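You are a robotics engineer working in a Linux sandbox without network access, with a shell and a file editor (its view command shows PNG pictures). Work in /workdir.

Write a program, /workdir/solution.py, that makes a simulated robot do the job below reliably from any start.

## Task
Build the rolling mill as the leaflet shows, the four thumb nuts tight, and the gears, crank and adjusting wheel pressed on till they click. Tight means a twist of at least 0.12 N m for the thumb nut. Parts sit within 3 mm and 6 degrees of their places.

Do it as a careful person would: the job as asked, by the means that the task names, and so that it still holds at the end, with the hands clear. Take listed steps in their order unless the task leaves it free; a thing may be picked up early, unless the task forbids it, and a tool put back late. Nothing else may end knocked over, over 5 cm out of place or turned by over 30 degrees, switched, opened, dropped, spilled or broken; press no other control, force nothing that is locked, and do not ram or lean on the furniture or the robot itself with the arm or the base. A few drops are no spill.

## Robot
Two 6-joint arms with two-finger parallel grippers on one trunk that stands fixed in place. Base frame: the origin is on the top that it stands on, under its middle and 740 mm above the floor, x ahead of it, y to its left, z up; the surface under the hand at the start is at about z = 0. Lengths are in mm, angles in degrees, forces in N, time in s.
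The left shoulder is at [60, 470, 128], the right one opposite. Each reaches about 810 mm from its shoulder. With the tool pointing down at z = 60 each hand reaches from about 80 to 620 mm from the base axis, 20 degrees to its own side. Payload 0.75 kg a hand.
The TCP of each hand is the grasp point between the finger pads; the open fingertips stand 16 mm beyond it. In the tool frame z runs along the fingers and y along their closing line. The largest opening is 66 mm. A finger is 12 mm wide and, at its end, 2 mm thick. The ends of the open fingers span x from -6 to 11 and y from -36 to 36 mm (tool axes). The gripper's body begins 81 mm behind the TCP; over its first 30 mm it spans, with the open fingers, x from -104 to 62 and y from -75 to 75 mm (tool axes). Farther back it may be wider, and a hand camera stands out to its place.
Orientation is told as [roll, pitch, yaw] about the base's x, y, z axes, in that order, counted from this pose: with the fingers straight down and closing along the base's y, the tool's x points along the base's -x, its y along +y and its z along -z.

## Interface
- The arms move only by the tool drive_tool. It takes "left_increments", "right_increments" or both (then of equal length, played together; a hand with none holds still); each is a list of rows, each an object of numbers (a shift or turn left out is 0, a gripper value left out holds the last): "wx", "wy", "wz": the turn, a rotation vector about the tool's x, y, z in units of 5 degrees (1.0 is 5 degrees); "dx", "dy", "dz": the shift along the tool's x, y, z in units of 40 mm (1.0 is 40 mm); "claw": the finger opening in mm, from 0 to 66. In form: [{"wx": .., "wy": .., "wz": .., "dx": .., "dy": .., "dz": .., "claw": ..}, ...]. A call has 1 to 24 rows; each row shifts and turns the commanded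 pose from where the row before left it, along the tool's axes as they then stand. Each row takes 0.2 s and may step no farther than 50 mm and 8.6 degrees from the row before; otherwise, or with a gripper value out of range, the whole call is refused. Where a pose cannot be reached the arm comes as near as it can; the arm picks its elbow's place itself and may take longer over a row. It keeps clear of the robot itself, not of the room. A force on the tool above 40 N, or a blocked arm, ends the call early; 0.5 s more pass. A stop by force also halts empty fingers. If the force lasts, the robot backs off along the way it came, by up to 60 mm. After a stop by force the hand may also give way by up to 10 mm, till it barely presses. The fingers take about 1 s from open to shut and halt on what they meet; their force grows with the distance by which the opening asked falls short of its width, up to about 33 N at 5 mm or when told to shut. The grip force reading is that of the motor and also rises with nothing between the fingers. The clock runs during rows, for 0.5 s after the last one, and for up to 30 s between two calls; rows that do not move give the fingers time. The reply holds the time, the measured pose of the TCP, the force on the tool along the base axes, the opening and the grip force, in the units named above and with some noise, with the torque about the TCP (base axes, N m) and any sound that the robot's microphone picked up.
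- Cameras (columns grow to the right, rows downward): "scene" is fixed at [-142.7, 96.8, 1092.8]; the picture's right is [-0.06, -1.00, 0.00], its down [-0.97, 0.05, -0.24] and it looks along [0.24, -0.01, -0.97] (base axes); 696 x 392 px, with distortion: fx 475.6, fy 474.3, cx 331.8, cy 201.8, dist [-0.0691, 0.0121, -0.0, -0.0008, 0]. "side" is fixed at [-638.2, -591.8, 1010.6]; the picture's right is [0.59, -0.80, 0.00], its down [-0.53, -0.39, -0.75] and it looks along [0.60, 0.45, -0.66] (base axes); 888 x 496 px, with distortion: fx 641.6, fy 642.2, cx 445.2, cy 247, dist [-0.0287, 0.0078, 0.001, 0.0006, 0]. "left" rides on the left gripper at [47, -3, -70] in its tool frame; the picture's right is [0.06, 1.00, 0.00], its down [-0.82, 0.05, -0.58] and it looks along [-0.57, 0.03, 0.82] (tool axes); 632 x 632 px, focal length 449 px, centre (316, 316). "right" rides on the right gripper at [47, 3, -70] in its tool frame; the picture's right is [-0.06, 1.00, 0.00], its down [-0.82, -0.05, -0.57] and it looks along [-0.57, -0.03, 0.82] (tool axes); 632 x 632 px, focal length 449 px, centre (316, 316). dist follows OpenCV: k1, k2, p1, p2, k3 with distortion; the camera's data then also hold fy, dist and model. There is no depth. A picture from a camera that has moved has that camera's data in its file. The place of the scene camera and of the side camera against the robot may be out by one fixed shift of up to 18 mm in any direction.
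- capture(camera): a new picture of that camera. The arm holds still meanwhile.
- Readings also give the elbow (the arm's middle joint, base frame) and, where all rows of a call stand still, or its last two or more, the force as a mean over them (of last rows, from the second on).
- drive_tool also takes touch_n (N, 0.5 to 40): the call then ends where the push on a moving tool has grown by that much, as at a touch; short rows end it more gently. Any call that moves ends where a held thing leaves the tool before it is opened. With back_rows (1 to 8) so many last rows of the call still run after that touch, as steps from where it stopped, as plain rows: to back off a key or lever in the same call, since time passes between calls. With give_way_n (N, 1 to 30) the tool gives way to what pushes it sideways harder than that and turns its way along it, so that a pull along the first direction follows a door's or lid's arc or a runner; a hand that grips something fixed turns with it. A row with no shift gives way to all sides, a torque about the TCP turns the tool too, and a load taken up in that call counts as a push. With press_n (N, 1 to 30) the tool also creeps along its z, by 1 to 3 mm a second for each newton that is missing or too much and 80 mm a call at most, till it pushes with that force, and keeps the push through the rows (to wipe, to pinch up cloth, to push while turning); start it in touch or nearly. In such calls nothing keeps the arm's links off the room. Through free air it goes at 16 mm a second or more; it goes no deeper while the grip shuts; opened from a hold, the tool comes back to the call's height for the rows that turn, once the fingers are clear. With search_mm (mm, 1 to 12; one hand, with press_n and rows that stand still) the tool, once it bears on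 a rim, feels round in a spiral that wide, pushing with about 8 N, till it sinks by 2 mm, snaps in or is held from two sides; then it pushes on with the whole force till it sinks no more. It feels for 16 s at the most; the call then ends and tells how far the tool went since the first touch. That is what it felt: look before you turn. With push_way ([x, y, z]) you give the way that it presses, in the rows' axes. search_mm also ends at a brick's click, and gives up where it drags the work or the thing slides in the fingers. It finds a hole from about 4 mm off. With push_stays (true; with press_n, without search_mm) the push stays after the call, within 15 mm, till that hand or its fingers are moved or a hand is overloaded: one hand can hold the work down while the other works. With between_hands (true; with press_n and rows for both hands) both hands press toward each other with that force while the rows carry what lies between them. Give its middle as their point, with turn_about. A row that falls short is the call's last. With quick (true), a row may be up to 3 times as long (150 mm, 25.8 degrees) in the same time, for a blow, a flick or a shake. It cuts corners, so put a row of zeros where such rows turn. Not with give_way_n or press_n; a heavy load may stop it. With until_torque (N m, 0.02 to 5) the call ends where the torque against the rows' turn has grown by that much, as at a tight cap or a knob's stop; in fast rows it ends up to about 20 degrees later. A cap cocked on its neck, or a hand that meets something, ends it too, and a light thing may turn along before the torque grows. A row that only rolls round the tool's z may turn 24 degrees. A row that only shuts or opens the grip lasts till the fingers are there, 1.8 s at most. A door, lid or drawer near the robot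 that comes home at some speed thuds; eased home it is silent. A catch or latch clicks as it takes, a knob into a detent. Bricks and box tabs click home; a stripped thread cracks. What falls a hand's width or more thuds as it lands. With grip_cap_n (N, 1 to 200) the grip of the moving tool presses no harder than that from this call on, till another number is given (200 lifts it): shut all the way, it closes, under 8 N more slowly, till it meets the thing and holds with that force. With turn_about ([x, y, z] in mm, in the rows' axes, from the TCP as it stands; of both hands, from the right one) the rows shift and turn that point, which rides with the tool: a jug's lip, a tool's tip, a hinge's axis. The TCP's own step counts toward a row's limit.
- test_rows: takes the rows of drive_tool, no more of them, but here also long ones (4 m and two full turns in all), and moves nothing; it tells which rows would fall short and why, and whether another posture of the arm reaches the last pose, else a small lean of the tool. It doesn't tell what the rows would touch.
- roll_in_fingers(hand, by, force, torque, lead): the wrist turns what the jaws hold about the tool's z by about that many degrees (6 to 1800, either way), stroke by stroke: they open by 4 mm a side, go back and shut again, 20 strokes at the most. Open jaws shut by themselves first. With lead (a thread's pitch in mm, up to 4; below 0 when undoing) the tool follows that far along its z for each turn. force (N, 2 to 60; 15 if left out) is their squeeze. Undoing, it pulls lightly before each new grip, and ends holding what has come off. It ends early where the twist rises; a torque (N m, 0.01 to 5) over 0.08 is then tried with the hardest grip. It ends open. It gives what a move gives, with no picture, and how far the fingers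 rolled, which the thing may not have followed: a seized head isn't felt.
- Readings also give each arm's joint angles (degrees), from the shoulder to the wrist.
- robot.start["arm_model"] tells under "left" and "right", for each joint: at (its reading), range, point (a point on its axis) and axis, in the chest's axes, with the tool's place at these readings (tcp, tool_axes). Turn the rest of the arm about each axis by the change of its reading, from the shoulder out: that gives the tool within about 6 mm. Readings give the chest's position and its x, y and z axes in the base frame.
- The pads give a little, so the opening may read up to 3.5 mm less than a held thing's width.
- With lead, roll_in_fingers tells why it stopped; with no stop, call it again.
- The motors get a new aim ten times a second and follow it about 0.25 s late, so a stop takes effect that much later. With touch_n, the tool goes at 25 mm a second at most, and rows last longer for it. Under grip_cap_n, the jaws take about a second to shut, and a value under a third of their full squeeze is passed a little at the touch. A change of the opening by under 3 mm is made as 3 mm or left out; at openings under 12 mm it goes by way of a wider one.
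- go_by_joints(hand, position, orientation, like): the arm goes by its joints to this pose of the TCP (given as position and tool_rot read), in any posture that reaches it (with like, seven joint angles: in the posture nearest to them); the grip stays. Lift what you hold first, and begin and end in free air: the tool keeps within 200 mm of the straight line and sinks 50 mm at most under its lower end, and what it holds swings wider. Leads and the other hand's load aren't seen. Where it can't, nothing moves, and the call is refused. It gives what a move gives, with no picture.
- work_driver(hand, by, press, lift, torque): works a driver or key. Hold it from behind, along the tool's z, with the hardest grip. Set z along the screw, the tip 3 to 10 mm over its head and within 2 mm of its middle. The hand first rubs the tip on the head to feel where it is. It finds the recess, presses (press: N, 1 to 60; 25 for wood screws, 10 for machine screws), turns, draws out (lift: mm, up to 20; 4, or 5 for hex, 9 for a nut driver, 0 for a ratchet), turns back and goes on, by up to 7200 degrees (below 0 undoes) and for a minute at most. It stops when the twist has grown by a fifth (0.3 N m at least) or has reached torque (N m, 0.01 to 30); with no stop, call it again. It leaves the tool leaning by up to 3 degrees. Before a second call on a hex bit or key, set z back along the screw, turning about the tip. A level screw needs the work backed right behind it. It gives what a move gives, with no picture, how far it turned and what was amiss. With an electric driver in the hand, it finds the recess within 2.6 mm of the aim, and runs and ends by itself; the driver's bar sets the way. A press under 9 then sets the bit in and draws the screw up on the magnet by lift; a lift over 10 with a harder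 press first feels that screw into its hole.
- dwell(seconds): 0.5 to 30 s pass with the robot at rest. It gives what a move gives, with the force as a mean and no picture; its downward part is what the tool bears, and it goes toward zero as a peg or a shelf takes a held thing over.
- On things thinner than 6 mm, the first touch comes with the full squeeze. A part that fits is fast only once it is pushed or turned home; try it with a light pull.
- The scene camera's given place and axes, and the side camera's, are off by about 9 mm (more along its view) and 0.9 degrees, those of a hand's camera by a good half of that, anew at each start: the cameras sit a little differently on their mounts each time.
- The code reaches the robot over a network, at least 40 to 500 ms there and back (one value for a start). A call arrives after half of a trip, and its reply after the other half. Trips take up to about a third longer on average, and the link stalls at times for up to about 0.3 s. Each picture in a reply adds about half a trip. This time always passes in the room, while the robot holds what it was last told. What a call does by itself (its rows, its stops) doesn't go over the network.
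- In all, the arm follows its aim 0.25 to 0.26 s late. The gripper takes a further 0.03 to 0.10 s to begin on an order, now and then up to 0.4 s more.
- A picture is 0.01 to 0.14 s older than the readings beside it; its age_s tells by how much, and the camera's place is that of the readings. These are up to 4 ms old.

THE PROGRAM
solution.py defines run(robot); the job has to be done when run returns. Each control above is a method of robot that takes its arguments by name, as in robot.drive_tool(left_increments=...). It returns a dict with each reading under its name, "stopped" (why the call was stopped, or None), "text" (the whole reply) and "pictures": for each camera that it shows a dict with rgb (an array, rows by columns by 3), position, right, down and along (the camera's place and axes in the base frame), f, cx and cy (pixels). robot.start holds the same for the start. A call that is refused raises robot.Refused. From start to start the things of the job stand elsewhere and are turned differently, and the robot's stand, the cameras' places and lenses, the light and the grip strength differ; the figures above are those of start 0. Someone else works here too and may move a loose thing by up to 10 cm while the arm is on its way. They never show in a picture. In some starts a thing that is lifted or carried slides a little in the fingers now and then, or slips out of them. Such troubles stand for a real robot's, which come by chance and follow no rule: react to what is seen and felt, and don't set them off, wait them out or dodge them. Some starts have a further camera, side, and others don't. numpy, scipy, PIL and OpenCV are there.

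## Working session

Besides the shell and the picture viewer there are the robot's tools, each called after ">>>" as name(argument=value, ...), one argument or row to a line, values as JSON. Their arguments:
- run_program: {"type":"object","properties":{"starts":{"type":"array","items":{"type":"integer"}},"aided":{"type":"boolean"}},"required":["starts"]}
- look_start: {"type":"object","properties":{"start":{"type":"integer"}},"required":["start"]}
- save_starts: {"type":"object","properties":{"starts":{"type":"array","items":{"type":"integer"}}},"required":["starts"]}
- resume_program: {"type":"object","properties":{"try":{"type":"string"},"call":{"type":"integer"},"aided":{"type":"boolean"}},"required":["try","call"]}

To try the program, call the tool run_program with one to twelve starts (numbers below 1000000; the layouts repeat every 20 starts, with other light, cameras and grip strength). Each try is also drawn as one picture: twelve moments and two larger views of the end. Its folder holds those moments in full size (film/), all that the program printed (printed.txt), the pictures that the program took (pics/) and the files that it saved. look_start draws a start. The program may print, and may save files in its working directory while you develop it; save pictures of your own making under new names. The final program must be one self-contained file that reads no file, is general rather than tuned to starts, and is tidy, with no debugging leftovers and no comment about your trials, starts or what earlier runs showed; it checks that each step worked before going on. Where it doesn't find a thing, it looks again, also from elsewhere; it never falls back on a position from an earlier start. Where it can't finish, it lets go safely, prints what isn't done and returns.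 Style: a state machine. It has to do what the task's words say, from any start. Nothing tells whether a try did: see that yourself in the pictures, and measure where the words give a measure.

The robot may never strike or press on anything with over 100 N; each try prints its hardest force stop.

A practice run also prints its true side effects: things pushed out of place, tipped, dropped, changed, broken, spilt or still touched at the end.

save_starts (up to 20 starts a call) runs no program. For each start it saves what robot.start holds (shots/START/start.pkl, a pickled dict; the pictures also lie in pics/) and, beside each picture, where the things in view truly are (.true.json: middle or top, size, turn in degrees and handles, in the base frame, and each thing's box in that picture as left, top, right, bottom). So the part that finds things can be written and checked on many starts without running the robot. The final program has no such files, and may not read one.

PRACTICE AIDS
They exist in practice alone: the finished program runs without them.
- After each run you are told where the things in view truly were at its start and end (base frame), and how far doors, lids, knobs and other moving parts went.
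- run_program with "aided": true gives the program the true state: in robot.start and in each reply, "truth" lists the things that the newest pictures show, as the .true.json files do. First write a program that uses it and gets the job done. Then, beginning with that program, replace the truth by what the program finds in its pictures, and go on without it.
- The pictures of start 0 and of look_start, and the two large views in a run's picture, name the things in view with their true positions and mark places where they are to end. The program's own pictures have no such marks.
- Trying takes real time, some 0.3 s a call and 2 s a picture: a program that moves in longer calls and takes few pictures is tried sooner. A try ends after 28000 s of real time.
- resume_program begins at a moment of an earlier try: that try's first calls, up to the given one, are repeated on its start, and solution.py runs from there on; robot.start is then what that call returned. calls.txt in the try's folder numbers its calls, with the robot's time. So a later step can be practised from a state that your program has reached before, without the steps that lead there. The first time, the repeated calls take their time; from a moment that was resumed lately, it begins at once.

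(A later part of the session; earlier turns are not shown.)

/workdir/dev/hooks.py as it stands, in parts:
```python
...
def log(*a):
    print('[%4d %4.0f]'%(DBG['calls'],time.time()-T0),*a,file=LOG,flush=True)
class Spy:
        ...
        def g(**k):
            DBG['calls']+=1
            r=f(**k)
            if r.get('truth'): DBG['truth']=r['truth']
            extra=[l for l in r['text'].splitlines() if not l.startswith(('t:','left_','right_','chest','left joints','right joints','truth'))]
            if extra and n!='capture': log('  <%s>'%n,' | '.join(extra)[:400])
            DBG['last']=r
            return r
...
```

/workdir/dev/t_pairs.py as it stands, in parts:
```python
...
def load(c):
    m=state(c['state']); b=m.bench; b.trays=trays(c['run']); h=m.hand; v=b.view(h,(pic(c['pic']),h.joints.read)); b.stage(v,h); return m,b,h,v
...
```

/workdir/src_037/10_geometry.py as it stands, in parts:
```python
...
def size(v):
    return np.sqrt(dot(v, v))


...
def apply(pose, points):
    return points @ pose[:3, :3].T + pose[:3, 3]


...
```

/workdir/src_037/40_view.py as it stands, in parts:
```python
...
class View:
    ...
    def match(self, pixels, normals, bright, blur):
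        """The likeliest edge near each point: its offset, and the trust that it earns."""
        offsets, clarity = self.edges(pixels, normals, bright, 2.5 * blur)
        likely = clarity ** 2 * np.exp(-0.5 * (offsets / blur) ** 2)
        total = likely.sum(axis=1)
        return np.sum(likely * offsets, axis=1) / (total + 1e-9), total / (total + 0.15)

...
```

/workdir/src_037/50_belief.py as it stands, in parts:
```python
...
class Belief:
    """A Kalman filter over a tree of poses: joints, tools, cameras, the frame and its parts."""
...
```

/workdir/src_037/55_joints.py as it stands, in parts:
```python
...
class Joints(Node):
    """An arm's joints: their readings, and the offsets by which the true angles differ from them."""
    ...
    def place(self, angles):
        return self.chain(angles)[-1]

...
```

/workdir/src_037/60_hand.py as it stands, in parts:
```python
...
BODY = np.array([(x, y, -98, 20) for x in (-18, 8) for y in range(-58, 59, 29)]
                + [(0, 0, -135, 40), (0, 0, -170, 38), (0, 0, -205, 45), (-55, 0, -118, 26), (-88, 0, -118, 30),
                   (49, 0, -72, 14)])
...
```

```bash
cd /workdir && export OMP_NUM_THREADS=1; cat > /tmp/t5.py <<'E'
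exec(open('/workdir/dev/offline.py').read())
import re
np.set_printoptions(precision=0,suppress=True,linewidth=200)
J=Joints(Belief(),1); rows=[]
for run in sorted(glob.glob('/workdir/runs/03[357]_start*')):
    if not os.path.exists(run+'/arm.pkl'): continue
    L=open(run+'/log.txt').read().splitlines()
    bad={int(re.match(r'\[ *(\d+)',l)[1]):l.split('short by')[1][:7] for l in L if "meet the robot" in l and 'short by' in l}
    A=pickle.load(open(run+'/arm.pkl','rb'))
    for i,a in enumerate(A):
        if a[1]!='right' or not(a[0] in bad or a[2]=='grasp' and A[i-1][2]=='reach'): continue
        T=J.place(a[5]); d=size(T[:2,3]-[60,-470])
        if d>175 and a[0] not in bad: continue
        P=apply(T,BODY[:,:3]); g=size(P[:,:2]-[60,-470])-BODY[:,3]; k=g.argmin()
        rows.append((d,run[-3:],a[0],'BAD'+bad[a[0]] if a[0] in bad else 'ok','z %.0f'%T[2,3],a[5],'gap %.0f ball %d z %.0f'%(g[k],k,P[k,2])))
for r in sorted(rows,key=lambda r:r[0]): print('%.0f'%r[0],*r[1:])
E
python3 /tmp/t5.py
```

```text
136 t85 970 BAD 8.0 mm z 47 [ 95. -29. 154.  -1.  59. -12.] gap 80 ball 15 z 123
136 t85 1040 BAD 8.0 mm z 47 [ 95. -30. 155.  -1.  59. -10.] gap 79 ball 15 z 122
136 t85 990 BAD 9.0 mm z 48 [ 95. -30. 154.  -1.  59. -11.] gap 80 ball 15 z 123
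137 t85 1030 BAD 8.0 mm z 48 [ 96. -30. 155.  -1.  59. -10.] gap 80 ball 15 z 123
137 t85 1000 BAD 6.0 mm z 45 [ 95. -29. 155.  -2.  58.  -8.] gap 80 ball 15 z 120
137 t85 980 BAD 8.0 mm z 48 [ 96. -29. 154.  -1.  59. -11.] gap 80 ball 15 z 123
137 t85 1010 BAD 8.0 mm z 48 [ 96. -30. 155.  -1.  59. -11.] gap 80 ball 15 z 123
138 t85 1020 BAD 9.0 mm z 49 [ 95. -30. 154.  -1.  59. -13.] gap 81 ball 15 z 124
138 t85 1047 BAD 6.0 mm z 69 [ 96. -33. 152.  -1.  65. -22.] gap 85 ball 15 z 144
139 t85 778 BAD 5.0 mm z 72 [ 96. -32. 151.  -1.  66. -26.] gap 89 ball 15 z 147
149 t82 1056 ok z 24 [100. -24. 157.  -2.  49.  -8.] gap 89 ball 15 z 97
151 t99 947 ok z 24 [103. -24. 157.   0.  48.  -8.] gap 89 ball 15 z 97
152 t99 933 BAD 8.0 mm z 41 [103. -28. 155.   0.  53. -23.] gap 95 ball 15 z 113
152 103 924 BAD 7.0 mm z 46 [105. -28. 154.  -1.  55.  37.] gap 100 ball 5 z 145
152 103 938 ok z 23 [105. -24. 157.  -1.  48.   8.] gap 90 ball 15 z 95
153 103 914 BAD 4.0 mm z 37 [105. -27. 155.  -0.  52. -22.] gap 96 ball 15 z 109
153 110 999 ok z 23 [108. -24. 157.   2.  48. -17.] gap 93 ball 15 z 95
153 t91 894 ok z 26 [110. -25. 157.  -2.  48.  -2.] gap 90 ball 15 z 97
153 110 985 BAD 6.0 mm z 39 [108. -27. 155.   1.  53.  28.] gap 100 ball 15 z 112
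154 106 982 ok z 26 [ 99. -23. 156.   2.  49. -13.] gap 94 ball 15 z 98
155 107 882 ok z 21 [108. -22. 156.  -3.  47.  -2.] gap 94 ball 15 z 94
155 t86 923 ok z 25 [ 98. -23. 155.   2.  49. -12.] gap 94 ball 15 z 98
156 115 992 ok z 23 [106. -22. 156.  -2.  48.  25.] gap 99 ball 15 z 95
158 112 972 ok z 23 [109. -21. 155.  -2.  48.  -0.] gap 97 ball 15 z 97
163 101 812 ok z 27 [ 98. -22. 155.   5.  48. -46.] gap 106 ball 9 z 127
164 t96 978 ok z 26 [100. -22. 154.  -1.  48.  -8.] gap 102 ball 15 z 99
165 t97 1063 ok z 22 [100. -20. 154.  -1.  47.   2.] gap 103 ball 15 z 95
166 110 1308 ok z 36 [ 67. -23. 153.   1.  51.  -1.] gap 103 ball 15 z 108
167 t93 815 ok z 26 [106. -22. 154.   4.  47. -95.] gap 88 ball 9 z 123
169 104 1063 ok z 25 [ 98. -21. 154.   1.  47.  -9.] gap 106 ball 15 z 97
172 t96 659 ok z 26 [ 86. -20. 153.  -1.  47.  46.] gap 111 ball 5 z 124
173 t96 634 ok z 29 [ 88. -18. 151.  -3.  50. -29.] gap 125 ball 15 z 104
173 118 764 ok z 26 [108. -22. 154.   2.  45.  -2.] gap 107 ball 15 z 96
175 112 1259 ok z 34 [ 71. -20. 151.  -2.  51.  -0.] gap 114 ball 15 z 108
295 t86 1372 BAD 4.0 mm z 46 [ 91.  26. 101. -10.  95. -10.] gap 292 ball 15 z 132
298 t86 1373 BAD 3.0 mm z 51 [ 91.  26. 100. -10.  97. -10.] gap 297 ball 15 z 137
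299 t86 1374 BAD 12.0 m z 52 [ 91.  26.  99. -10.  97. -10.] gap 297 ball 15 z 138
314 t64 239 BAD 4.0 mm z 26 [ 90.  16. 113.  -6.  70. -14.] gap 278 ball 15 z 110
```

```bash
cd /workdir; ls; ls src dev; wc -l src/*; cat dev/ed.py
```

```text
dev
pics
runs
shots
solution.py
src
src_030
src_031
src_033
src_035
src_037
start0
dev:
armplot.py
base.py
build.py
dplot.py
ed.py
feeds.py
geo0.py
geo1.py
hooks.py
inserts.py
kin.py
landings.py
lib0.py
lib1.py
mock.py
mont.py
offline.py
raw.py
replay.py
sagfit.py
sfm.py
show.py
slides.py
t_flip.py
t_groove.py
t_nut.py
t_pairs.py
t_plan.py
t_stray.py
t_yaw.py
tight.py
votes.py
x_cfg.py
x_collect.py
x_drop.py
x_drop2.py
x_fric.py
x_lim.py
x_nut.py
x_play.py
x_run.py
x_screw.py
x_skip.py
x_survey.py
zoom.py

src:
00_head.py
10_geometry.py
20_shape.py
30_parts.py
40_view.py
45_fallen.py
50_belief.py
55_joints.py
60_hand.py
70_bench.py
80_steps.py
90_machine.py
    19 src/00_head.py
    90 src/10_geometry.py
   149 src/20_shape.py
   186 src/30_parts.py
   235 src/40_view.py
   100 src/45_fallen.py
    86 src/50_belief.py
    74 src/55_joints.py
   289 src/60_hand.py
   337 src/70_bench.py
   130 src/80_steps.py
   548 src/90_machine.py
  2243 total
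def sub(f,a,b):
    import glob
    f=glob.glob('/workdir/src/'+f+'*')[0] if f[:2].isdigit() else '/workdir/'+f
    s=open(f).read(); assert s.count(a)==1,(f,s.count(a),a); open(f,'w').write(s.replace(a,b))
```

```bash
cd /workdir; cat src/90_machine*
```

```text
# ---------------------------------------------------------------- the state machine

HELD_DOUBT = spread(1.5, 0.4, 1.5, 1.5, 3.0, 1.5)
SEATED_DOUBT = spread(0.5, 0.5, 1.5, 0.7, 0.7, 0.7)
LEEWAY = {"lay": (2.5, 2.5), "screw": (2.5, 2.5), "press": (2.5, 4.5), "rest": (9, 3)}  # across and along the seat's axis
FULL_ROLL = 160
BINDING, TIGHT = 0.16, 0.24  # N m; a reading of the twist includes up to 0.1 of the wrist's friction
HARDEST_PUSH = 34.0
PATIENCE = 8
# A push in the seat's axes, and the axis to rock about, if any.
WRIGGLES = (((0, 0, -2), None), ((0, 0, -4), None), ((-2, 0, -4), None), ((0, 0, -4), Y), ((0, 0, -4), X),
            ((2, 0, -4), None), ((0, 2, -4), None), ((0, -2, -4), None), ((-1, 0, -6), Y), ((-1, 0, -6), X))


def repeats(pose, earlier):
    return sum(gap < 8 and angle < 20 for gap, angle in (apart(pose, other) for other in earlier))


class Assembly:
    """Takes the leaflet's steps in order.  Each state is a method that returns the next one.

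    survey > choose > reach > grasp > carry > align > insert > gauge > release > check > choose ... > finish
    A nut goes from gauge by screw, rounds of stroke, lift and regrip, and tighten to release.
    A push fit goes by press, a gear by shift_grip before that, and one that sticks by wriggle.
    A part that has fallen over goes from grasp, and a nut that is upside down from gauge and
    turn_over, by set_upright and put_down back to search.
    A setback in any state leads to recover, from there back into the step, to put_down or to
    search, and to give_up if a step has too many.
    """

    def __init__(self, robot):
        self.robot, self.bench, self.steps = robot, Bench(robot), leaflet()
        self.hand = self.bench.hands["left"]
        self.part = self.grip = self.seat = self.origin = None
        self.setbacks, self.rounds, self.tried, self.foiled = 0, 0, [], []
        self.surveyed = self.bound = self.fast = False

    def run(self, state):
        while state is not None:
            try:
                state = state()
            except (Setback, self.robot.Refused) as setback:
                print(f"Setback in {state.__name__}: {setback}")
                self.setbacks += 1
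                state = self.recover if self.setbacks <= PATIENCE else self.give_up

    # -------- planning

    @property
    def step(self):
        return self.steps[0]

    def use(self, hand):
        if hand is not self.hand:
            self.bench.park(self.hand)
        self.hand = hand

    def awkwardness(self, hand, poses, width, but=None, roll=0):
        """How crowded some poses of a hand are, how nearly they straighten elbow and wrist, and how far they twist the wrist."""
        cost = sum(self.bench.crowding(hand, pose, hand.hull(width), but) for pose in poses)
        if np.isinf(cost):
            return cost
        postures = np.array([hand.posture(pose) for pose in poses])
        cost += np.sum(np.maximum([36, 45] - np.abs(postures[:, [2, 4]]), 0) ** 2 / [10, 40])
        return cost + np.sum((postures[0, [3, 5]] - [0, hand.joints.sign * roll]) ** 2) / 1600

    def sweep(self, hand):
        """The ends of the longest range over which a hand's wrist may roll at the step's seat."""
        rolls = np.arange(-FULL_ROLL, FULL_ROLL + 1, 20)
        angles = hand.joints.solve(self.bench.frame.pose @ self.step.seat @ DOWNWARD @ shift(z=-FINGERTIP), False)
        if angles is None:
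            raise Setback(f"a post is out of the {hand.side} arm's reach")
        postures = [np.r_[(angles - hand.joints.local)[:5], hand.joints.sign * roll] for roll in rolls]
        gaps = self.bench.clearances(hand, postures, BODY)[:, 1:].min(axis=1)
        clear = gaps >= min(6, np.median(gaps))
        runs = [rolls[list(run)] for free, run in itertools.groupby(range(len(rolls)), clear.__getitem__) if free]
        return max(runs, key=len)[[0, -1]]

    def best_seat(self, hand, grip):
        """Of the step's equal seats, the one that suits a grip best, and its awkwardness."""
        step, options = self.step, []
        roll = self.sweep(hand)[0] + 15 if step.manner == "screw" else 0
        for seat in (step.seat @ spin for spin in alike(step.kind)):
            poses = [self.bench.frame.pose @ seat @ shift(z=height) @ grip for height in (step.early, step.reach + 8)]
            options.append((self.awkwardness(hand, poses, HOLDS[step.kind].width + 8, self.part, roll), seat))
        return min(options, key=lambda option: option[0])

    def risk(self, hand, part, grip):
        """How far the open fingers would run into things beside a fallen part, and how often this grip has been tried."""
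        tool, hull = part.pose @ grip.pose, hand.hull(min(grip.width + 8, 66))
        postures = [hand.posture(shift(*height * rise(tool)) @ tool) for height in (0, 5, 12, 24, 40, 55, 70)]
        if any(posture is None for posture in postures):
            return np.inf
        gaps = np.minimum(self.bench.clearances(hand, postures, hull).min(axis=0),
                          self.bench.clearances(hand, postures[-3:], hand.hull(66)).max(axis=0))
        gaps[1] += TRAY_FLOOR + 1 - min(part.kind.shape.lowest(part.pose), TRAY_FLOOR)
        return 60 * np.sum(np.maximum(1.5 - gaps, 0) ** 2) + 400 * repeats(tool, self.tried)

    def picks(self, pose, fallen, seat_costs):
        """The grips on the step's part as it lies, each with what it costs to bring the part where it is to go."""
        kind, detour = self.step.kind, min(cost for cost, _ in seat_costs) + 250 + 500 * len(self.tried)
        if not fallen or tilt_of(pose) < 22:
            for spin, (cost, upright) in itertools.product(alike(kind), seat_costs):
                yield cost, Grip(spin @ upright, HOLDS[kind].width)
        for grip in righting_grips(kind, pose) if fallen else ():
            yield detour + best_rest(kind, grip.pose)[0], grip

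    def best_pick(self, hand):
        """The loose part of the step's kind that suits a hand best, and the grip on it; None if it reaches none."""
        loose = self.bench.loose(self.step.kind)
        seat_costs = [(self.best_seat(hand, upright)[0], upright) for upright in HOLDS[self.step.kind].grips()]
        for parts in ([part for part in loose if part.parent is self.bench.frame or part.fallen and len(self.tried) < 6], loose):
            options = [(cost + self.awkwardness(hand, [part.pose @ grip.pose], grip.width + 14, part)
                        + (self.risk(hand, part, grip) if part.fallen else 400 * repeats(part.pose @ grip.pose, self.foiled)),
                        part, grip)
                       for part in parts for cost, grip in self.picks(part.pose, part.fallen, seat_costs)]
            cost, *pick = min(options, key=lambda option: option[0], default=(np.inf,))
            if np.isfinite(cost):
                return pick
        return None

    # -------- where the part is

    @property
    def lift_way(self):
        """The way along which the part is approached and lifted."""
        return self.origin[:3, 2] if tilt_of(self.origin) > 60 and not self.grip.righting else rise(self.origin @ self.grip.pose)

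    def before_grip(self, height):
        """The tool's pose so far short of its grip on the part."""
        return shift(*height * self.lift_way) @ self.part.pose @ self.grip.pose

    def before_seat(self, height):
        """The tool's pose that holds the part so far short of its seat."""
        return self.bench.frame.pose @ self.seat @ shift(z=height) @ inverse(self.part.local)

    def off_seat(self):
        """Where the part is, in its seat's axes."""
        return to_twist(inverse(self.bench.frame.pose @ self.seat) @ self.part.pose)

    def before_nut(self, height):
        """The tool's pose, rolled back for a stroke, so far short of its grip on the nut on its thread."""
        return self.bench.frame.pose @ self.seat @ shift(z=max(self.off_seat()[2] - 3, 1) + height) @ self.grip.pose

    @property
    def way(self):
        return -(self.bench.frame.pose @ self.seat)[:3, 2]

    @property
    def guided(self):
        """Whether the part is on its posts or its shaft."""
        if self.seat is None or self.part not in self.bench.things:
            return False
        return np.hypot(*self.off_seat()[:2]) < (20 if self.step.manner == "press" else 12) and self.off_seat()[2] < self.step.reach + 2

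    @property
    def gripped(self):
        return -5 < self.hand.width - self.grip.width < 2.5

    @property
    def held_doubt(self):
        return carried(self.grip.pose) @ HELD_DOUBT @ carried(self.grip.pose).T

    @property
    def askew(self):
        """Whether the part has swung round between the pads."""
        return apart(self.part.local @ self.grip.pose, np.eye(4))[1] > 6

    @property
    def fits_back(self):
        """Whether the held part came from the bench, and the hand has as much room to set it back as it had to take it."""
        then, now = (self.bench.crowding(self.hand, self.origin @ grip) for grip in (self.grip.pose, inverse(self.part.local)))
        return self.origin[2, 3] < 40 and now < then + 100 and not self.grip.righting

    def lost(self, why):
        self.bench.forget(self.part)
        return Setback(f"the {self.part.kind.name} {why}")

    def spot(self):
        """A new look at the part where it lies."""
        if not self.bench.sight(self.bench.view(self.hand), self.hand, self.part, self.part.lying(PUSHED_DOUBT)):
            raise self.lost("is not where it was")

    def feel(self, view):
        """Sees how the part lies in the fingers, where it may have slid."""
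        self.part.fade(1.0, 0.05 * self.held_doubt)
        if not (self.gripped and self.bench.sight(view, self.hand, self.part, 6 * self.held_doubt)):
            raise Setback(f"the {self.part.kind.name} is not seen in the fingers")

    def watch(self):
        """A new look at the held part and at the mill."""
        view = self.bench.view(self.hand)
        self.feel(view)
        self.bench.sight_mill(view, self.hand)

    def lean(self, force):
        """Pushes with a force in the seat's axes, from the point on its axis that the part has reached."""
        posture = self.hand.posture(self.before_seat(self.off_seat()[2]), self.hand.wanted)
        self.hand.bear((self.bench.frame.pose @ self.seat)[:3, :3] @ force, posture)

    def rock(self, axis):
        """Tilts the part to and fro about an axis of its seat, under the push that it bears."""
        place = self.bench.frame.pose @ self.seat @ shift(z=self.off_seat()[2])
        angles = 2.5 * np.sin(np.linspace(0, 2 * np.pi, 13)[1:])
        self.hand.follow([place @ turn(axis, angle) @ inverse(self.part.local) for angle in angles], learn=0)

    def draw_off(self):
        self.hand.retreat((self.off_seat()[2] - self.step.reach - 12) * self.way)

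    # -------- states: fetching a part

    def survey(self):
        """Finds the frame and the parts, and learns each arm's errors."""
        for side in ("right", "left"):
            self.use(self.bench.hands[side])
            self.bench.calibrate(self.hand)
            self.bench.take_stock(self.hand)
        self.surveyed = True
        return self.search

    def search(self):
        """Looks for missing parts, from new sides after each setback."""
        bench = self.bench
        for spot in bench.lookouts():
            if not any(map(bench.missing, STOCK)):
                break
            self.use(bench.hands["left" if spot[1] > 0 else "right"])
            bench.look_for_strays(self.hand, spot, self.setbacks)
        bench.tumbled &= any(map(bench.missing, STOCK))
        return self.choose

    def choose(self):
        """Picks the part for the next step and the way to grip it."""
        self.part, self.seat, self.fast = None, None, False
        if not self.steps:
            return self.finish
        hand = self.bench.hands[self.step.side]
        pick = self.best_pick(hand)
        if pick is None and self.step.manner == "screw":
            self.steps.insert(0, handover("right" if hand.side == "left" else "left"))
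            return self.choose
        if pick is None:
            raise Setback(f"there is no {self.step.kind.name} within reach")
        self.use(hand)
        self.part, self.grip = pick
        self.origin = self.part.pose
        if self.part.fallen:
            self.tried.append(self.origin @ self.grip.pose)
        return self.reach if len(self.tried) <= PATIENCE + 2 else self.give_up

    def reach(self):
        """Brings the open fingers down round the part, looking again on the way."""
        bench, hand, part = self.bench, self.hand, self.part
        self.foiled.append(self.before_grip(0))
        bench.travel(hand, bench.roomiest(hand, [self.before_grip(height) for height in (70, 55, 44, 36)], 66), 66)
        part.fade(1.0, part.lying(spread(2, 2, 0, 0, 0, 3)))
        self.spot()
        hand.grip(min(self.grip.width + (9 if part.fallen else 14), 66))
        hand.glide(self.before_grip(30), step=8)
        hand.creep([self.before_grip(23)])
        self.spot()
        hand.creep([self.before_grip(height) for height in (16, 9, 4, 0)])
        self.foiled.pop()
        return self.grasp

    def grasp(self):
        """Shuts the fingers on the part, lifts it, and sees how it lies in them."""
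        hand, part = self.hand, self.part
        hand.grip(0)
        if not self.gripped:
            raise self.lost("is not between the fingers")
        self.origin, hand.held, hand.heard = part.pose, part, ""
        part.attach(hand.tool, inverse(self.grip.pose), self.held_doubt)
        hand.glide(shift(*30 * self.lift_way) @ hand.tool.pose)
        hand.tool.fade(0.7, 0.5 * SLACK_DOUBT)
        self.feel(self.bench.view(hand))
        return self.set_upright if self.grip.righting else self.carry

    def set_upright(self):
        """Finds a free place where the held part can be set down as near to upright as may be, and be taken again with ease."""
        hand, kind, grip = self.hand, self.part.kind, inverse(self.part.local)
        rest = best_rest(kind, grip)[1]
        lying = toppled(kind, rest)
        picks = self.picks(lying, True, [(0, upright) for upright in HOLDS[kind].grips()])
        sequels = sorted(picks, key=lambda pick: pick[0])[:10]

        def cost(place):
            again = min(later + self.awkwardness(hand, [raised(place @ lying @ other.pose, 20)], 66) for later, other in sequels)
            return again + self.awkwardness(hand, [raised(place @ rest @ grip, z) for z in (6, 42)], hand.width)

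        places = [shift(x, y * hand.joints.sign) @ turn(Z, angle) for x, y in CLEARINGS for angle in range(0, 360, 20)]
        self.origin, self.seat, self.part.fallen = min(places, key=cost) @ rest, None, True
        self.grip = Grip(grip, self.grip.width, True)
        return self.put_down

    # -------- states: building it in

    def carry(self):
        """Takes the part to just before its place."""
        bench, hand = self.bench, self.hand
        self.seat, self.rounds = self.best_seat(hand, inverse(self.part.local))[1], 0
        bench.travel(hand, bench.roomiest(hand, [self.before_seat(self.step.reach + spare) for spare in (28, 22, 16, 11, 6)]))
        return self.align

    def align(self):
        """Lines the part up as it advances to just before its guide."""
        hand, stroke = self.hand, self.step.stroke
        for tries_left in (3, 2, 1, 0):
            for gaps in ((78, 56, 36, 22, 16, 12), (9, 6, 3.5, 1.2)):
                self.watch()
                hand.creep([self.before_seat(stroke + gap) for gap in gaps if stroke + gap < self.off_seat()[2] - 1])
            if size(self.off_seat()[:2] / self.step.play) < 1 or not tries_left:
                return self.insert
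            hand.glide(self.before_seat(stroke + 20), step=8, learn=0)

    def insert(self):
        """Slides the part along its guide to its seat."""
        step = self.step
        self.hand.feed(self.before_seat(step.stroke - 6 if step.manner == "screw" else step.early), self.way, step.lag)
        return self.gauge

    def gauge(self):
        """Sees how far in the part has got."""
        step = self.step
        if step.manner == "press" and self.hand.clicked:
            return self.press
        self.watch()
        height = self.off_seat()[2]
        if step.manner == "screw":
            return self.turn_over if height < step.stroke - 3.5 else self.screw
        if step.manner == "press" and height < (5, 5, 8)[self.rounds]:
            return self.shift_grip if step.kind is GEAR else self.press
        if step.manner == "press" and self.rounds < 2:
            return self.wriggle
        if step.manner != "press" and height < step.early + np.clip(step.stroke / 4, 4, 8):
            return self.release
        self.hand.relax()
        raise Setback(f"the {step.kind.name} is held up on its way in")

    def turn_over(self):
        """Draws off a nut that passes over its thread, as it does when it is upside down."""
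        self.draw_off()
        self.part.attach(self.hand.tool, self.part.local @ NUT_OVER, self.held_doubt)
        return self.set_upright

    def wriggle(self):
        """Works on a part that sticks on its shaft, in one way after another, and keeps to a way while it slides."""
        self.rounds += 1
        for force, axis in WRIGGLES:
            height = np.inf
            while self.off_seat()[2] < height - 1:
                height = self.off_seat()[2]
                if self.hand.clicked or height < 3:
                    return self.gauge
                self.lean(force)
                if axis is not None:
                    self.rock(axis)
        self.lean((0, 0, 0))
        return self.gauge

    def shift_grip(self):
        """Moves the fingertips from a gear's rim to its face, where they neither slip nor meet the blocks."""
        hand, height = self.hand, self.off_seat()[2]
        hand.relax()
        hand.grip(HOLDS[GEAR].width + 8)
        self.part.local = self.part.local @ shift(z=HOLDS[GEAR].tip - GEAR_FACE)
        hand.glide(self.before_seat(height + 19), step=6, learn=0)
        hand.creep([self.before_seat(height + gap) for gap in (14, 10, 6.5, 3.5)])
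        hand.grip(HUB_WIDTH + 2.5)
        hand.feed(self.before_seat(0), self.way)
        return self.press

    def press(self):
        """Pushes harder and harder till the part clicks home, but not on once the mill gives way."""
        hand = self.hand
        for force in range(2, 40, 2):
            off = self.off_seat()
            if hand.clicked or -hand.felt @ self.way > HARDEST_PUSH or off[2] < -4.5 or np.hypot(*off[:2]) > 9:
                break
            self.lean((0, 0, -force))
        hand.relax()
        self.fast = hand.clicked
        if not self.fast:
            raise Setback(f"the {self.part.kind.name} does not click")
        return self.release

    def screw(self):
        """Leaves the nut to its thread."""
        self.hand.bear(1.5 * self.way)
        self.part.attach(self.bench.frame, self.seat @ shift(z=self.step.stroke - 1), SEATED_DOUBT)
        self.hand.held = None
        return self.stroke

    def stroke(self):
        """Turns the nut till the wrist is at its end or the nut binds; slowly where it may."""
        hand, self.rounds = self.hand, self.rounds + 1
        if self.rounds > 16:
            self.rounds = 0
            raise Setback("the thumb nut does not come tight")
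        pace = 8 if self.off_seat()[2] < 2.4 else 24
        self.bound = "torque" in (hand.roll(self.sweep(hand)[1] - hand.rolled, pace, until_torque=BINDING) or "")
        return self.lift

    def lift(self):
        """Opens the fingers and takes them up off the nut."""
        hand = self.hand
        hand.grip(HOLDS[NUT].width + 12)
        hand.rest()
        hand.glide(raised(hand.tool.pose, 16), learn=0)
        hand.tool.fade(0.7, 0.5 * SLACK_DOUBT)
        return self.regrip

    def regrip(self):
        """Rolls the hand back above the nut, sees how far that has got, and takes it again."""
        bench, hand = self.bench, self.hand
        bench.travel(hand, self.before_nut(22), claw=HOLDS[NUT].width + 12)
        view = bench.view(hand)
        self.part.fade(1.0, spread(0.1, 0.1, 1.5, 0.1, 0.1, 0))
        bench.sight_mill(view, hand)
        if not bench.sight(view, hand, self.part, 9 * SEATED_DOUBT) or np.hypot(*self.off_seat()[:2]) > 3:
            return self.check
        hand.creep([self.before_nut(height) for height in (15, 8, 3.5, 0)])
        hand.grip(0)
        if not self.gripped:
            raise Setback("the thumb nut is not between the fingers")
        return self.tighten if self.bound else self.stroke

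    def tighten(self):
        """Twists a nut that has bound as hard as the pads can, which they do only as they climb a ridge of it."""
        hand, proofs = self.hand, 0
        for _ in range(14):
            hand.roll(4.5, 2)
            proofs += hand.twist > TIGHT
            self.fast = proofs > 1 and self.off_seat()[2] < 3
            if self.fast:
                return self.release
        return self.stroke

    def release(self):
        """Lets go of the part, and backs the fingers off along its guide."""
        hand, part, step = self.hand, self.part, self.step
        height = self.off_seat()[2]
        if hand.held:
            if step.manner != "press":
                hand.relax()
            stays = step.manner in ("screw", "press") and not self.fast
            part.attach(self.bench.frame, self.seat @ shift(z=height * stays), SEATED_DOUBT)
        hand.held, part.fallen = None, False
        hand.grip(HOLDS[part.kind].width + 10)
        hand.glide(shift(*-max(step.reach + 8 - height, 20) * self.way) @ hand.tool.pose)
        hand.tool.fade(0.7, 0.5 * SLACK_DOUBT)
        return self.check

    def check(self):
        """Sees that the part sits in its place; a click or a tight twist counts for more than a poor picture."""
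        part, manner, seen, placed = self.part, self.step.manner, False, False
        self.hand.grip(66)
        for _ in self.bench.inspect(self.hand, part, 9 * SEATED_DOUBT):
            off, (across, along) = self.off_seat(), LEEWAY[manner]
            seen, placed = off[2] > -6, size(off[:2]) < across and abs(off[2]) < along
            if placed or manner != "lay":
                break
        if self.fast:
            if not placed:
                part.attach(self.bench.frame, self.seat, SEATED_DOUBT)
        elif not seen:
            raise self.lost("is not seen in its place")
        elif not placed or manner in ("screw", "press"):
            raise Setback(f"the {part.kind.name} is not home")
        part.built_in, self.setbacks, self.tried, self.foiled = manner != "rest", 0, [], []
        self.steps.pop(0)
        return self.choose

    def finish(self):
        self.bench.park(self.hand)
        print("The rolling mill is built.")

    # -------- states: setbacks

    def recover(self):
        """Backs the hand off; then goes on with the part that it still holds, or sees where that has got to."""
        bench, hand, part = self.bench, self.hand, self.part
        hand.rest()
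        if hand.held and self.guided:
            self.fast = self.step.manner == "press" and hand.clicked
            if self.fast or not self.gripped:
                return self.release
        if hand.held and not self.gripped:
            hand.held = None
            bench.forget(part)
        if hand.held is None and hand.width < 60:
            hand.grip(min(max(hand.width, 22) + 10, 66))
        if hand.held and self.guided:
            self.draw_off()
        elif hand.tool.pose[2, 3] < 220:
            with contextlib.suppress(Setback):
                hand.retreat(-25 * hand.tool.pose[:3, 2])
        if not self.surveyed:
            return self.survey
        unsure = bench.frame_moved
        if unsure:
            bench.calibrate(hand)
        if hand.held and self.setbacks % 3 and not (self.grip.righting or self.askew):
            return self.carry
        if hand.held:
            return self.put_down if self.fits_back else self.set_upright
        if self.guided and self.step.manner == "screw" and not self.fast:
            return self.regrip
        return self.check if self.guided and (unsure or self.fast) else self.search

    def put_down(self):
        """Sets the held part on its new place, or back where it came from."""
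        hand, part, up = self.hand, self.part, self.lift_way
        place = self.origin @ inverse(part.local)
        self.bench.travel(hand, shift(*36 * up) @ place)
        hand.creep([shift(*height * up) @ place for height in (24, 14)])
        hand.feed(shift(*-2 * up) @ place, -up)
        hand.relax()
        hand.grip(min(hand.width + 12, 66))
        hand.held = None
        part.attach(None, self.origin, RESTING_DOUBT)
        if part.fallen:
            self.bench.forget(part)
        hand.glide(shift(*40 * up) @ place)
        return self.search

    def give_up(self):
        """Lets go safely, takes the hand clear, and tells what is left to do."""
        hand = self.hand
        hand.rest()
        with contextlib.suppress(Setback, self.robot.Refused):
            if hand.held and self.gripped:
                if self.guided:
                    self.draw_off()
                if not self.fits_back:
                    self.set_upright()
                self.put_down()
        with contextlib.suppress(Setback, self.robot.Refused):
            hand.grip(min(hand.width + 12, 66))
            hand.retreat(-25 * hand.tool.pose[:3, 2])
            self.bench.park(hand)
        left = [step.kind.name for step in self.steps if step.manner != "rest"]
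        print("Not done: " + ", ".join(left) if left else "The rolling mill is built, but the arm is not parked.")


def run(robot):
    assembly = Assembly(robot)
    assembly.run(assembly.survey)
```

```bash
cd /workdir; cat src/70_bench*
```

```text
# ---------------------------------------------------------------- the bench: looking and getting about

RESTING_DOUBT = spread(4, 4, 0.4, 0.15, 0.15, 6)
STRAY_DOUBT = spread(4, 4, 3, 1.5, 1.5, 6)
PUSHED_DOUBT = spread(7, 7, 0, 0, 0, 7)
MARGIN = 14.0
ELBOW_ROOM = 552.0
DETOURS = (0, 35), (0, 80), (0, 140), (50, 20), (60, 90), (130, 60), (130, 140)
HAVENS = (30, -10, 85), (60, -10, 85)  # waist, shoulder and elbow with which the wrist has room for any turn
BARRED = 1e6
WORK_AREA = (-100, -440), (440, 440)
CLEARINGS = (330, -440), (390, -430), (450, -430)  # free bench for the right hand, mirrored for the left
LOOKOUTS = [np.array([x, y, 10.0]) for x in (90, 260) for y in (-330, -150, 150, 330)]
STOCK = {BEARING: 2, SPACER: 2, PRESSURE: 2, YOKE: 1, CRANK: 1, NUT: 4, WHEEL: 1, GEAR: 2, GROOVED: 1, PLAIN: 1}
TRAYS = {"left": (BEARING, SPACER, PRESSURE, YOKE), "right": (CRANK, NUT, WHEEL, GEAR, GROOVED, PLAIN)}
TRAY_RIMS = {YOKE: tray_shape(-94, 94, -212, 45), CRANK: tray_shape(-54, 174, -90, 227)}  # in a packed part's axes
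USUAL_HEADINGS = range(-114, -65, 6)


def fixtures():
    """The robot's mast and arm bases, and the room that is left to the leaflet and the walls."""
    mast, bases, room = Shape(), Shape(), Shape()
    mast.rods += [(2, np.array([5.0, 0, 0]), 55, 55), (2, np.array([0.0, 0, 55]), 70, 42)]
    mast.rods += [(2, np.array([-0.25 * (z - 125), 0, z]), 50, 34) for z in range(125, 500, 50)]
    for y in (-470, 470):
        bases.rods += [(2, np.array([60.0, y, 0]), 25, 100), (2, np.array([60.0, y, 25]), 140, 85)]
    for z in range(0, 250, 25):
        room.solid((330 + 0.42 * z, -230, z), (480, 300, z + 25))
    room.solid((-200, 575, 0), (700, 700, 900))
    room.solid((580, -700, 0), (700, 700, 900))
    return mast, bases, room


def viewpoint(target, distance, bearing, tilt=0.0):
    """The tool's pose from which the camera sees `target` just beyond the fingertips, looking toward `bearing`."""
    sight = apply(LENS, distance * unit(np.array([0, -0.2, 1])))
    return shift(*target) @ turn(Z, bearing) @ turn(Y, -tilt) @ DOWNWARD @ shift(*-sight)


class Bench:
    """The things on the bench, and the two hands that look at them and move among them."""

    def __init__(self, robot):
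        self.belief = Belief()
        self.hands = {side: Hand(robot, side, self.belief) for side in ("left", "right")}
        self.fixtures = fixtures()
        self.frame, self.frame_moved = None, False
        self.things, self.trays = [], {}
        self.last_lost, self.tumbled, self.nut_axis = None, False, Z

    def view(self, hand, shot=None):
        return hand.view(*(shot or hand.photo()))

    def stage(self, view, hand, but=None):
        """Tells a view where its camera is now believed to be, and what stands in the way."""
        view.pose = hand.camera.pose
        view.standing = self.solids([but])

    def solids(self, but=()):
        return [(thing.kind.shape, thing.pose) for thing in self.things if thing not in but] + list(self.trays.items())

    def sight(self, view, hand, thing, stray=None):
        """Finds a thing near where it is expected and learns from it; None if the view doesn't show that place.

        With the doubt `stray`, it is also sought where it may have got to by a push or a slip.
        """
        self.stage(view, hand, thing)
        _, known, noise = self.belief.relation(hand.camera, thing)
        doubt = known + noise + spread(0.3, 0.3, 0.3, 0.1, 0.1, 0.1)
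        fit = view.locate(thing.kind.shape, thing.pose, doubt)
        if fit.seen < 100:
            return None
        if stray is not None:
            other = view.locate(thing.kind.shape, thing.pose, doubt + stray)
            if other.seen > 100 and other.score > max(fit.score + 2.6 / np.sqrt(other.seen), thing.kind.least - 0.1):
                thing.fade(1.0, stray)
                fit = other
        found = bool(fit.score > thing.kind.least - (0.25 if thing is hand.held else 0.12))
        if found:
            self.belief.learn(hand.camera, thing, fit)
        return found

    def sight_mill(self, view, hand):
        """Learns from the frame and from what is built into it."""
        found = [self.sight(view, hand, self.frame, 0.3 * PUSHED_DOUBT)] * 2
        found += [self.sight(view, hand, thing) for thing in self.things if thing.built_in]
        self.frame_moved = found.count(False) > found.count(True)
        if self.frame_moved:
            raise Setback("the mill is not where it was")

    def inspect(self, hand, thing, stray):
        """Looks at a thing on the mill from where the hand is, then from other sides, and yields whenever it is found."""
        target = thing.pose[:3, 3]
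        for swing in (None, 0, 50, -50):
            shot = hand.photo() if swing is None else self.look_from(hand, target, 210, self.bearing(hand, target) + swing, 10)
            if shot is not None:
                view = self.view(hand, shot)
                self.sight_mill(view, hand)
                if self.sight(view, hand, thing, stray):
                    yield

    def discover(self, view, hand, kinds, level, headings, doubt):
        """Admits the parts that a view shows and that are still missing, each as the kind that fits it best."""
        self.stage(view, hand)
        found = []
        for kind in filter(self.missing, kinds):
            angles = [angle for angle in headings if angle < min(headings) + max(kind.period, 1)]
            for pose in view.search(kind, *WORK_AREA, level, angles, 3 + 2 * STOCK[kind]):
                rates = carried(inverse(pose)) @ self.belief.rates(hand.camera)
                fit = view.locate(kind.shape, pose, doubt + rates @ self.belief.doubt @ rates.T)
                if fit.seen > 120 and view.bears_out(kind, fit):
                    found.append((kind, fit))
        taken = self.solids()
        for kind, fit in sorted(found, key=lambda entry: -entry[1].score * entry[1].seen ** 0.1):
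            core = apply(fit.pose, kind.shape.core)
            if all(shape.distance(apply(inverse(pose), core)).min() > 0 for shape, pose in taken):
                taken.append((kind.shape, fit.pose))
                if self.missing(kind):
                    self.things.append(Thing(self.belief, kind))
                    self.place(hand, self.things[-1], fit, level, doubt)

    def place(self, hand, thing, fit, level, doubt):
        """Takes a thing to rest on a level, where a fit has it."""
        pose = shift(*fit.pose[:2, 3], level + thing.kind.rest) @ turn(Z, heading(fit.pose))
        thing.attach(None, pose, doubt + spread(30, 30, 0, 0, 0, 0))
        self.belief.learn(hand.camera, thing, fit)

    def forget(self, thing):
        """Counts a part as missing; unless it stood on the bench, it may have tumbled."""
        if thing in self.things:
            self.things.remove(thing)
            self.last_lost = np.r_[thing.pose[:2, 3], 10]
            self.tumbled |= thing.fallen or thing.parent is not None
            self.nut_axis = thing.pose[:3, 2] if thing.kind is NUT else self.nut_axis

    def loose(self, kind):
        return [thing for thing in self.things if thing.kind is kind and not thing.built_in]

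    def missing(self, kind):
        return STOCK[kind] - sum(thing.kind is kind for thing in self.things)

    def clearances(self, hand, postures, hull, but=None):
        """For each posture, how far a hull stays from each obstacle."""
        chains = [hand.joints.chain(posture + hand.joints.local) for posture in postures]
        points, radii = np.array([apply(chain[-1], hull[:, :3]) for chain in chains]), hull[:, 3]
        columns = [[ELBOW_ROOM - chain[2][1, 3] for chain in chains], np.min(points[..., 2] - radii, axis=1) - TRAY_FLOOR]
        for shape, pose in [(shape, np.eye(4)) for shape in self.fixtures] + self.solids([hand.held, but]):
            columns.append(np.min(shape.distance(apply(inverse(pose), points)) - radii, axis=1))
        return np.column_stack(columns)

    def crowding(self, hand, pose, hull=None, but=None):
        """How badly a pose falls short of keeping clear of everything; infinite if it can't be reached."""
        posture = hand.posture(pose)
        if posture is None:
            return np.inf
        gaps = self.clearances(hand, [posture], hand.hull() if hull is None else hull, but)
        return np.sum(np.maximum(MARGIN - gaps, 0) ** 2)

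    def roomiest(self, hand, poses, claw=None):
        """The first of some poses that keeps clear, else the least crowded."""
        return min(poses, key=lambda pose: self.crowding(hand, pose, hand.hull(claw)))

    def waypoints(self, hand, first, last):
        """Postures that a way between two others may pass, in order: lifted off the direct way, or high above the bench."""
        def lifted(shares):
            for share, (ahead, up) in itertools.product(shares, DETOURS):
                posture = first + share * (last - first)
                yield hand.posture(shift(ahead, 0, up) @ hand.pose_at(posture), posture)

        havens = [np.r_[arm, posture[3:]] for posture in (first, last) for arm in HAVENS]
        stops = [first, *lifted((0, 0.15, 0.35)), *havens, *lifted((0.6, 0.85, 1)), last]
        return [posture for posture in stops if posture is not None]

    def route(self, hand, goal, claw=None):
        """Postures from here to a pose, along the shortest of many detours that keeps clear; None if none does."""
        first, last, hull = hand.wanted, hand.posture(goal), hand.hull(claw)
        if last is None:
            return None
        needed = np.minimum(self.clearances(hand, [first, last], hull).min(axis=0) - 1, MARGIN)
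        stops, paths = self.waypoints(hand, first, last), {}
        poses = np.array([hand.pose_at(posture) for posture in stops])
        costs = np.triu(size(poses[:, None, :3, 3] - poses[:, :3, 3]) + 10, 1)
        while True:
            totals, before = dijkstra(costs, indices=0, return_predecessors=True)
            if totals[-1] > BARRED:
                return None
            legs = [(before[-1], len(stops) - 1)]
            while legs[0][0]:
                legs.insert(0, (before[legs[0][0]], legs[0][0]))
            if all(leg in paths for leg in legs):
                return [posture for leg in legs for posture in paths[leg]]
            for a, b in set(legs) - set(paths):
                gap, angle = apart(poses[a], poses[b])
                count = int(max(gap / 24, angle / 7, np.abs(stops[b] - stops[a]).max() / 7)) + 1
                paths[a, b] = np.linspace(stops[a], stops[b], count + 1)[1:]
                gaps = self.clearances(hand, paths[a, b], hull).min(axis=0)
                costs[a, b] += 200 * np.any(gaps < needed) + 150 * np.maximum(needed - gaps, 0).sum()
                costs[a, b] += BARRED * np.any(gaps < np.minimum(needed - 3, 4))

    def travel(self, hand, goal, claw=None):
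        if hand.adrift:
            hand.resume()
        path = self.route(hand, goal, claw)
        if path is None:
            raise Setback(f"the {hand.side} arm finds no free way")
        hand.steer(path, claw)
        if min(abs(posture[4]) for posture in path) < 30:
            hand.settle()

    def bearing(self, hand, target):
        return np.degrees(np.arctan2(*(target - hand.joints.shoulder)[1::-1]))

    def park(self, hand):
        self.travel(hand, shift(310, -400 * hand.joints.sign, 230) @ DOWNWARD)

    def look_from(self, hand, target, distance, bearing, tilt=0.0):
        """A picture of a place from a given side; None where the hand can't go."""
        pose = viewpoint(target, distance, bearing, tilt)
        if self.crowding(hand, pose) > 0 or self.route(hand, pose) is None:
            return None
        self.travel(hand, pose)
        return hand.photo()

    def find_frame(self, view, hand):
        """Finds the frame in a view of an arm whose errors are still unknown."""
        self.stage(view, hand, self.frame)
        fits = []
        for pose in view.search(PLINTH, (30, -140), (330, 170), 0, range(-180, 0, 6), 6):
            rates = carried(inverse(pose)) @ self.belief.rates(hand.camera)
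            doubt = RESTING_DOUBT + rates @ self.belief.doubt @ rates.T
            rough = view.fit(PLINTH.shape, pose, doubt, blurs=(10, 8, 6, 5, 4, 3, 2, 2))
            fits.append(view.fit(FRAME.shape, pose, doubt, rough.pose, blurs=(6, 5, 4, 3, 2, 1.5, 1, 1, 0.8)))
        best = max(fits, key=lambda fit: fit.score, default=None)
        if best is None or best.score < 0.5 or best.seen < 600:
            return False
        if self.frame is None:
            self.frame, self.frame_moved = Thing(self.belief, FRAME), True
            self.things.append(self.frame)
        if self.frame_moved:
            self.place(hand, self.frame, best, 0, spread(0, 0, 0.3, 0.1, 0.1, 20))
        else:
            self.belief.learn(hand.camera, self.frame, best)
        self.frame_moved = False
        return True

    def calibrate(self, hand):
        """Looks at the frame from several sides, which tells its place and the arm's errors."""
        target, sightings = np.array([165.0, 25, 50]), 0
        for distance, swing, tilt in ((310, 0, 0), (280, 0, 25), (250, -35, -10), (250, 35, -10), (230, -75, 0),
                                      (230, 75, 0), (200, 0, 12)):
            shot = self.look_from(hand, target, distance, self.bearing(hand, target) + swing, tilt)
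            if shot is None:
                continue
            if not hand.mounted and hand.held is None:
                hand.find_mount(shot[0])
            view = self.view(hand, shot)
            if (sightings and self.sight(view, hand, self.frame)) or self.find_frame(view, hand):
                target, sightings = apply(self.frame.pose, 65 * Z), sightings + 1
        if sightings < 3:
            raise Setback(f"the {hand.side} camera does not find the frame")

    def take_stock(self, hand):
        """Looks over a hand's tray till its parts are all found."""
        side = -hand.joints.sign
        for x, bearing in ((100, 0), (190, 0), (200, -35 * side), (90, -60 * side)):
            shot = self.look_from(hand, np.array([x, 235 * side, 15]), 270, bearing, -22)
            if shot is None:
                continue
            view = self.view(hand, shot)
            for thing in self.things:
                self.sight(view, hand, thing)
            self.discover(view, hand, TRAYS[hand.side], TRAY_FLOOR, USUAL_HEADINGS, RESTING_DOUBT)
            self.find_trays(view)
            if not any(map(self.missing, TRAYS[hand.side])):
                break

    def find_trays(self, view):
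        """Admits each tray whose rim a view shows round the parts that are packed in it."""
        for kind, shape in TRAY_RIMS.items():
            for part in self.loose(kind) if shape not in self.trays else ():
                fit = view.fit(shape, raised(part.pose, -TRAY_FLOOR), spread(1.5, 1.5, 0.3, 0.1, 0.1, 0.7))
                if fit.seen > 800 and fit.score > 0.4:
                    self.trays[shape] = fit.pose

    def lookouts(self):
        """Places to look for missing parts, beginning where the last one went missing."""
        if self.last_lost is None:
            return LOOKOUTS
        return sorted(LOOKOUTS + [self.last_lost], key=lambda spot: np.linalg.norm(spot - self.last_lost))

    def overlook(self, hand, spot, sides, distances, tilt):
        """A view of a spot from the first of some sides that is free, with the known things brought up to date."""
        for swing, distance in itertools.product(sides, distances):
            shot = self.look_from(hand, spot, distance, self.bearing(hand, spot) + swing, tilt)
            if shot is not None:
                view = self.view(hand, shot)
                for thing in list(self.things):
                    knocked = self.tumbled and thing is not self.frame and not thing.built_in
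                    found = self.sight(view, hand, thing, thing.lying(PUSHED_DOUBT) if knocked else None)
                    if found is False and knocked and tilt < 0:
                        self.forget(thing)
                self.stage(view, hand)
                return view
        return None

    def look_for_strays(self, hand, spot, attempt):
        """Looks for missing parts round a spot, however they are turned, from a side that changes with each attempt."""
        view = self.overlook(hand, spot, np.roll([0, 40, -40, 80, -80], 1 - max(attempt, 1)), (270, 330), -22)
        if view is not None and not self.tumbled:
            self.discover(view, hand, STOCK, TRAY_FLOOR / 2, range(-180, 180, 6), STRAY_DOUBT)
        if view is not None and (self.tumbled or attempt > 1):
            view.mute()
            for kind in filter(self.missing, STOCK):
                fits = refine(view, kind, rummage(view, kind, spot, 150, 60))
                for pose in distinct(kind, [fit.pose for fit in fits if fit.score > kind.least - 0.05], 3, 1):
                    view.standing = self.solids()
                    if self.missing(kind) and possible(view, kind, pose):
                        self.examine(view, hand, kind, pose)

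    def examine(self, first, hand, kind, guess):
        """Looks from several sides at what may be a fallen part, and admits it as it lies in all the views.

        A nut's two ends look alike, so it is taken to point as it last did.
        """
        spot, views, poses = apply(guess, kind.shape.middle), [first], [guess] + flipped(kind, guess)
        for sides in ((-75, -45, -110), (0, 15, -15), (75, 45, 110)):
            view = self.overlook(hand, spot, sides, (190, 230, 280), 8)
            if view is not None:
                view.mute()
                fits = refine(view, kind, poses + rummage(view, kind, spot, 24, 15))
                views, poses = [view] + views, poses + distinct(kind, [fit.pose for fit in fits], 3, 3)
        fits = max((agree(views[::-1], kind, pose) for pose in poses), key=lambda fits: sum(fit.merit for fit in fits))
        if fits and np.average([fit.score for fit in fits], weights=[fit.seen for fit in fits]) > kind.least:
            part, pose = Thing(self.belief, kind), tidied(kind, fits[-1].pose)
            part.attach(None, pose @ NUT_OVER if kind is NUT and pose[:3, 2] @ self.nut_axis < 0 else pose, 2 * BETWEEN_VIEWS)
            part.fallen = True
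            self.things.append(part)
```

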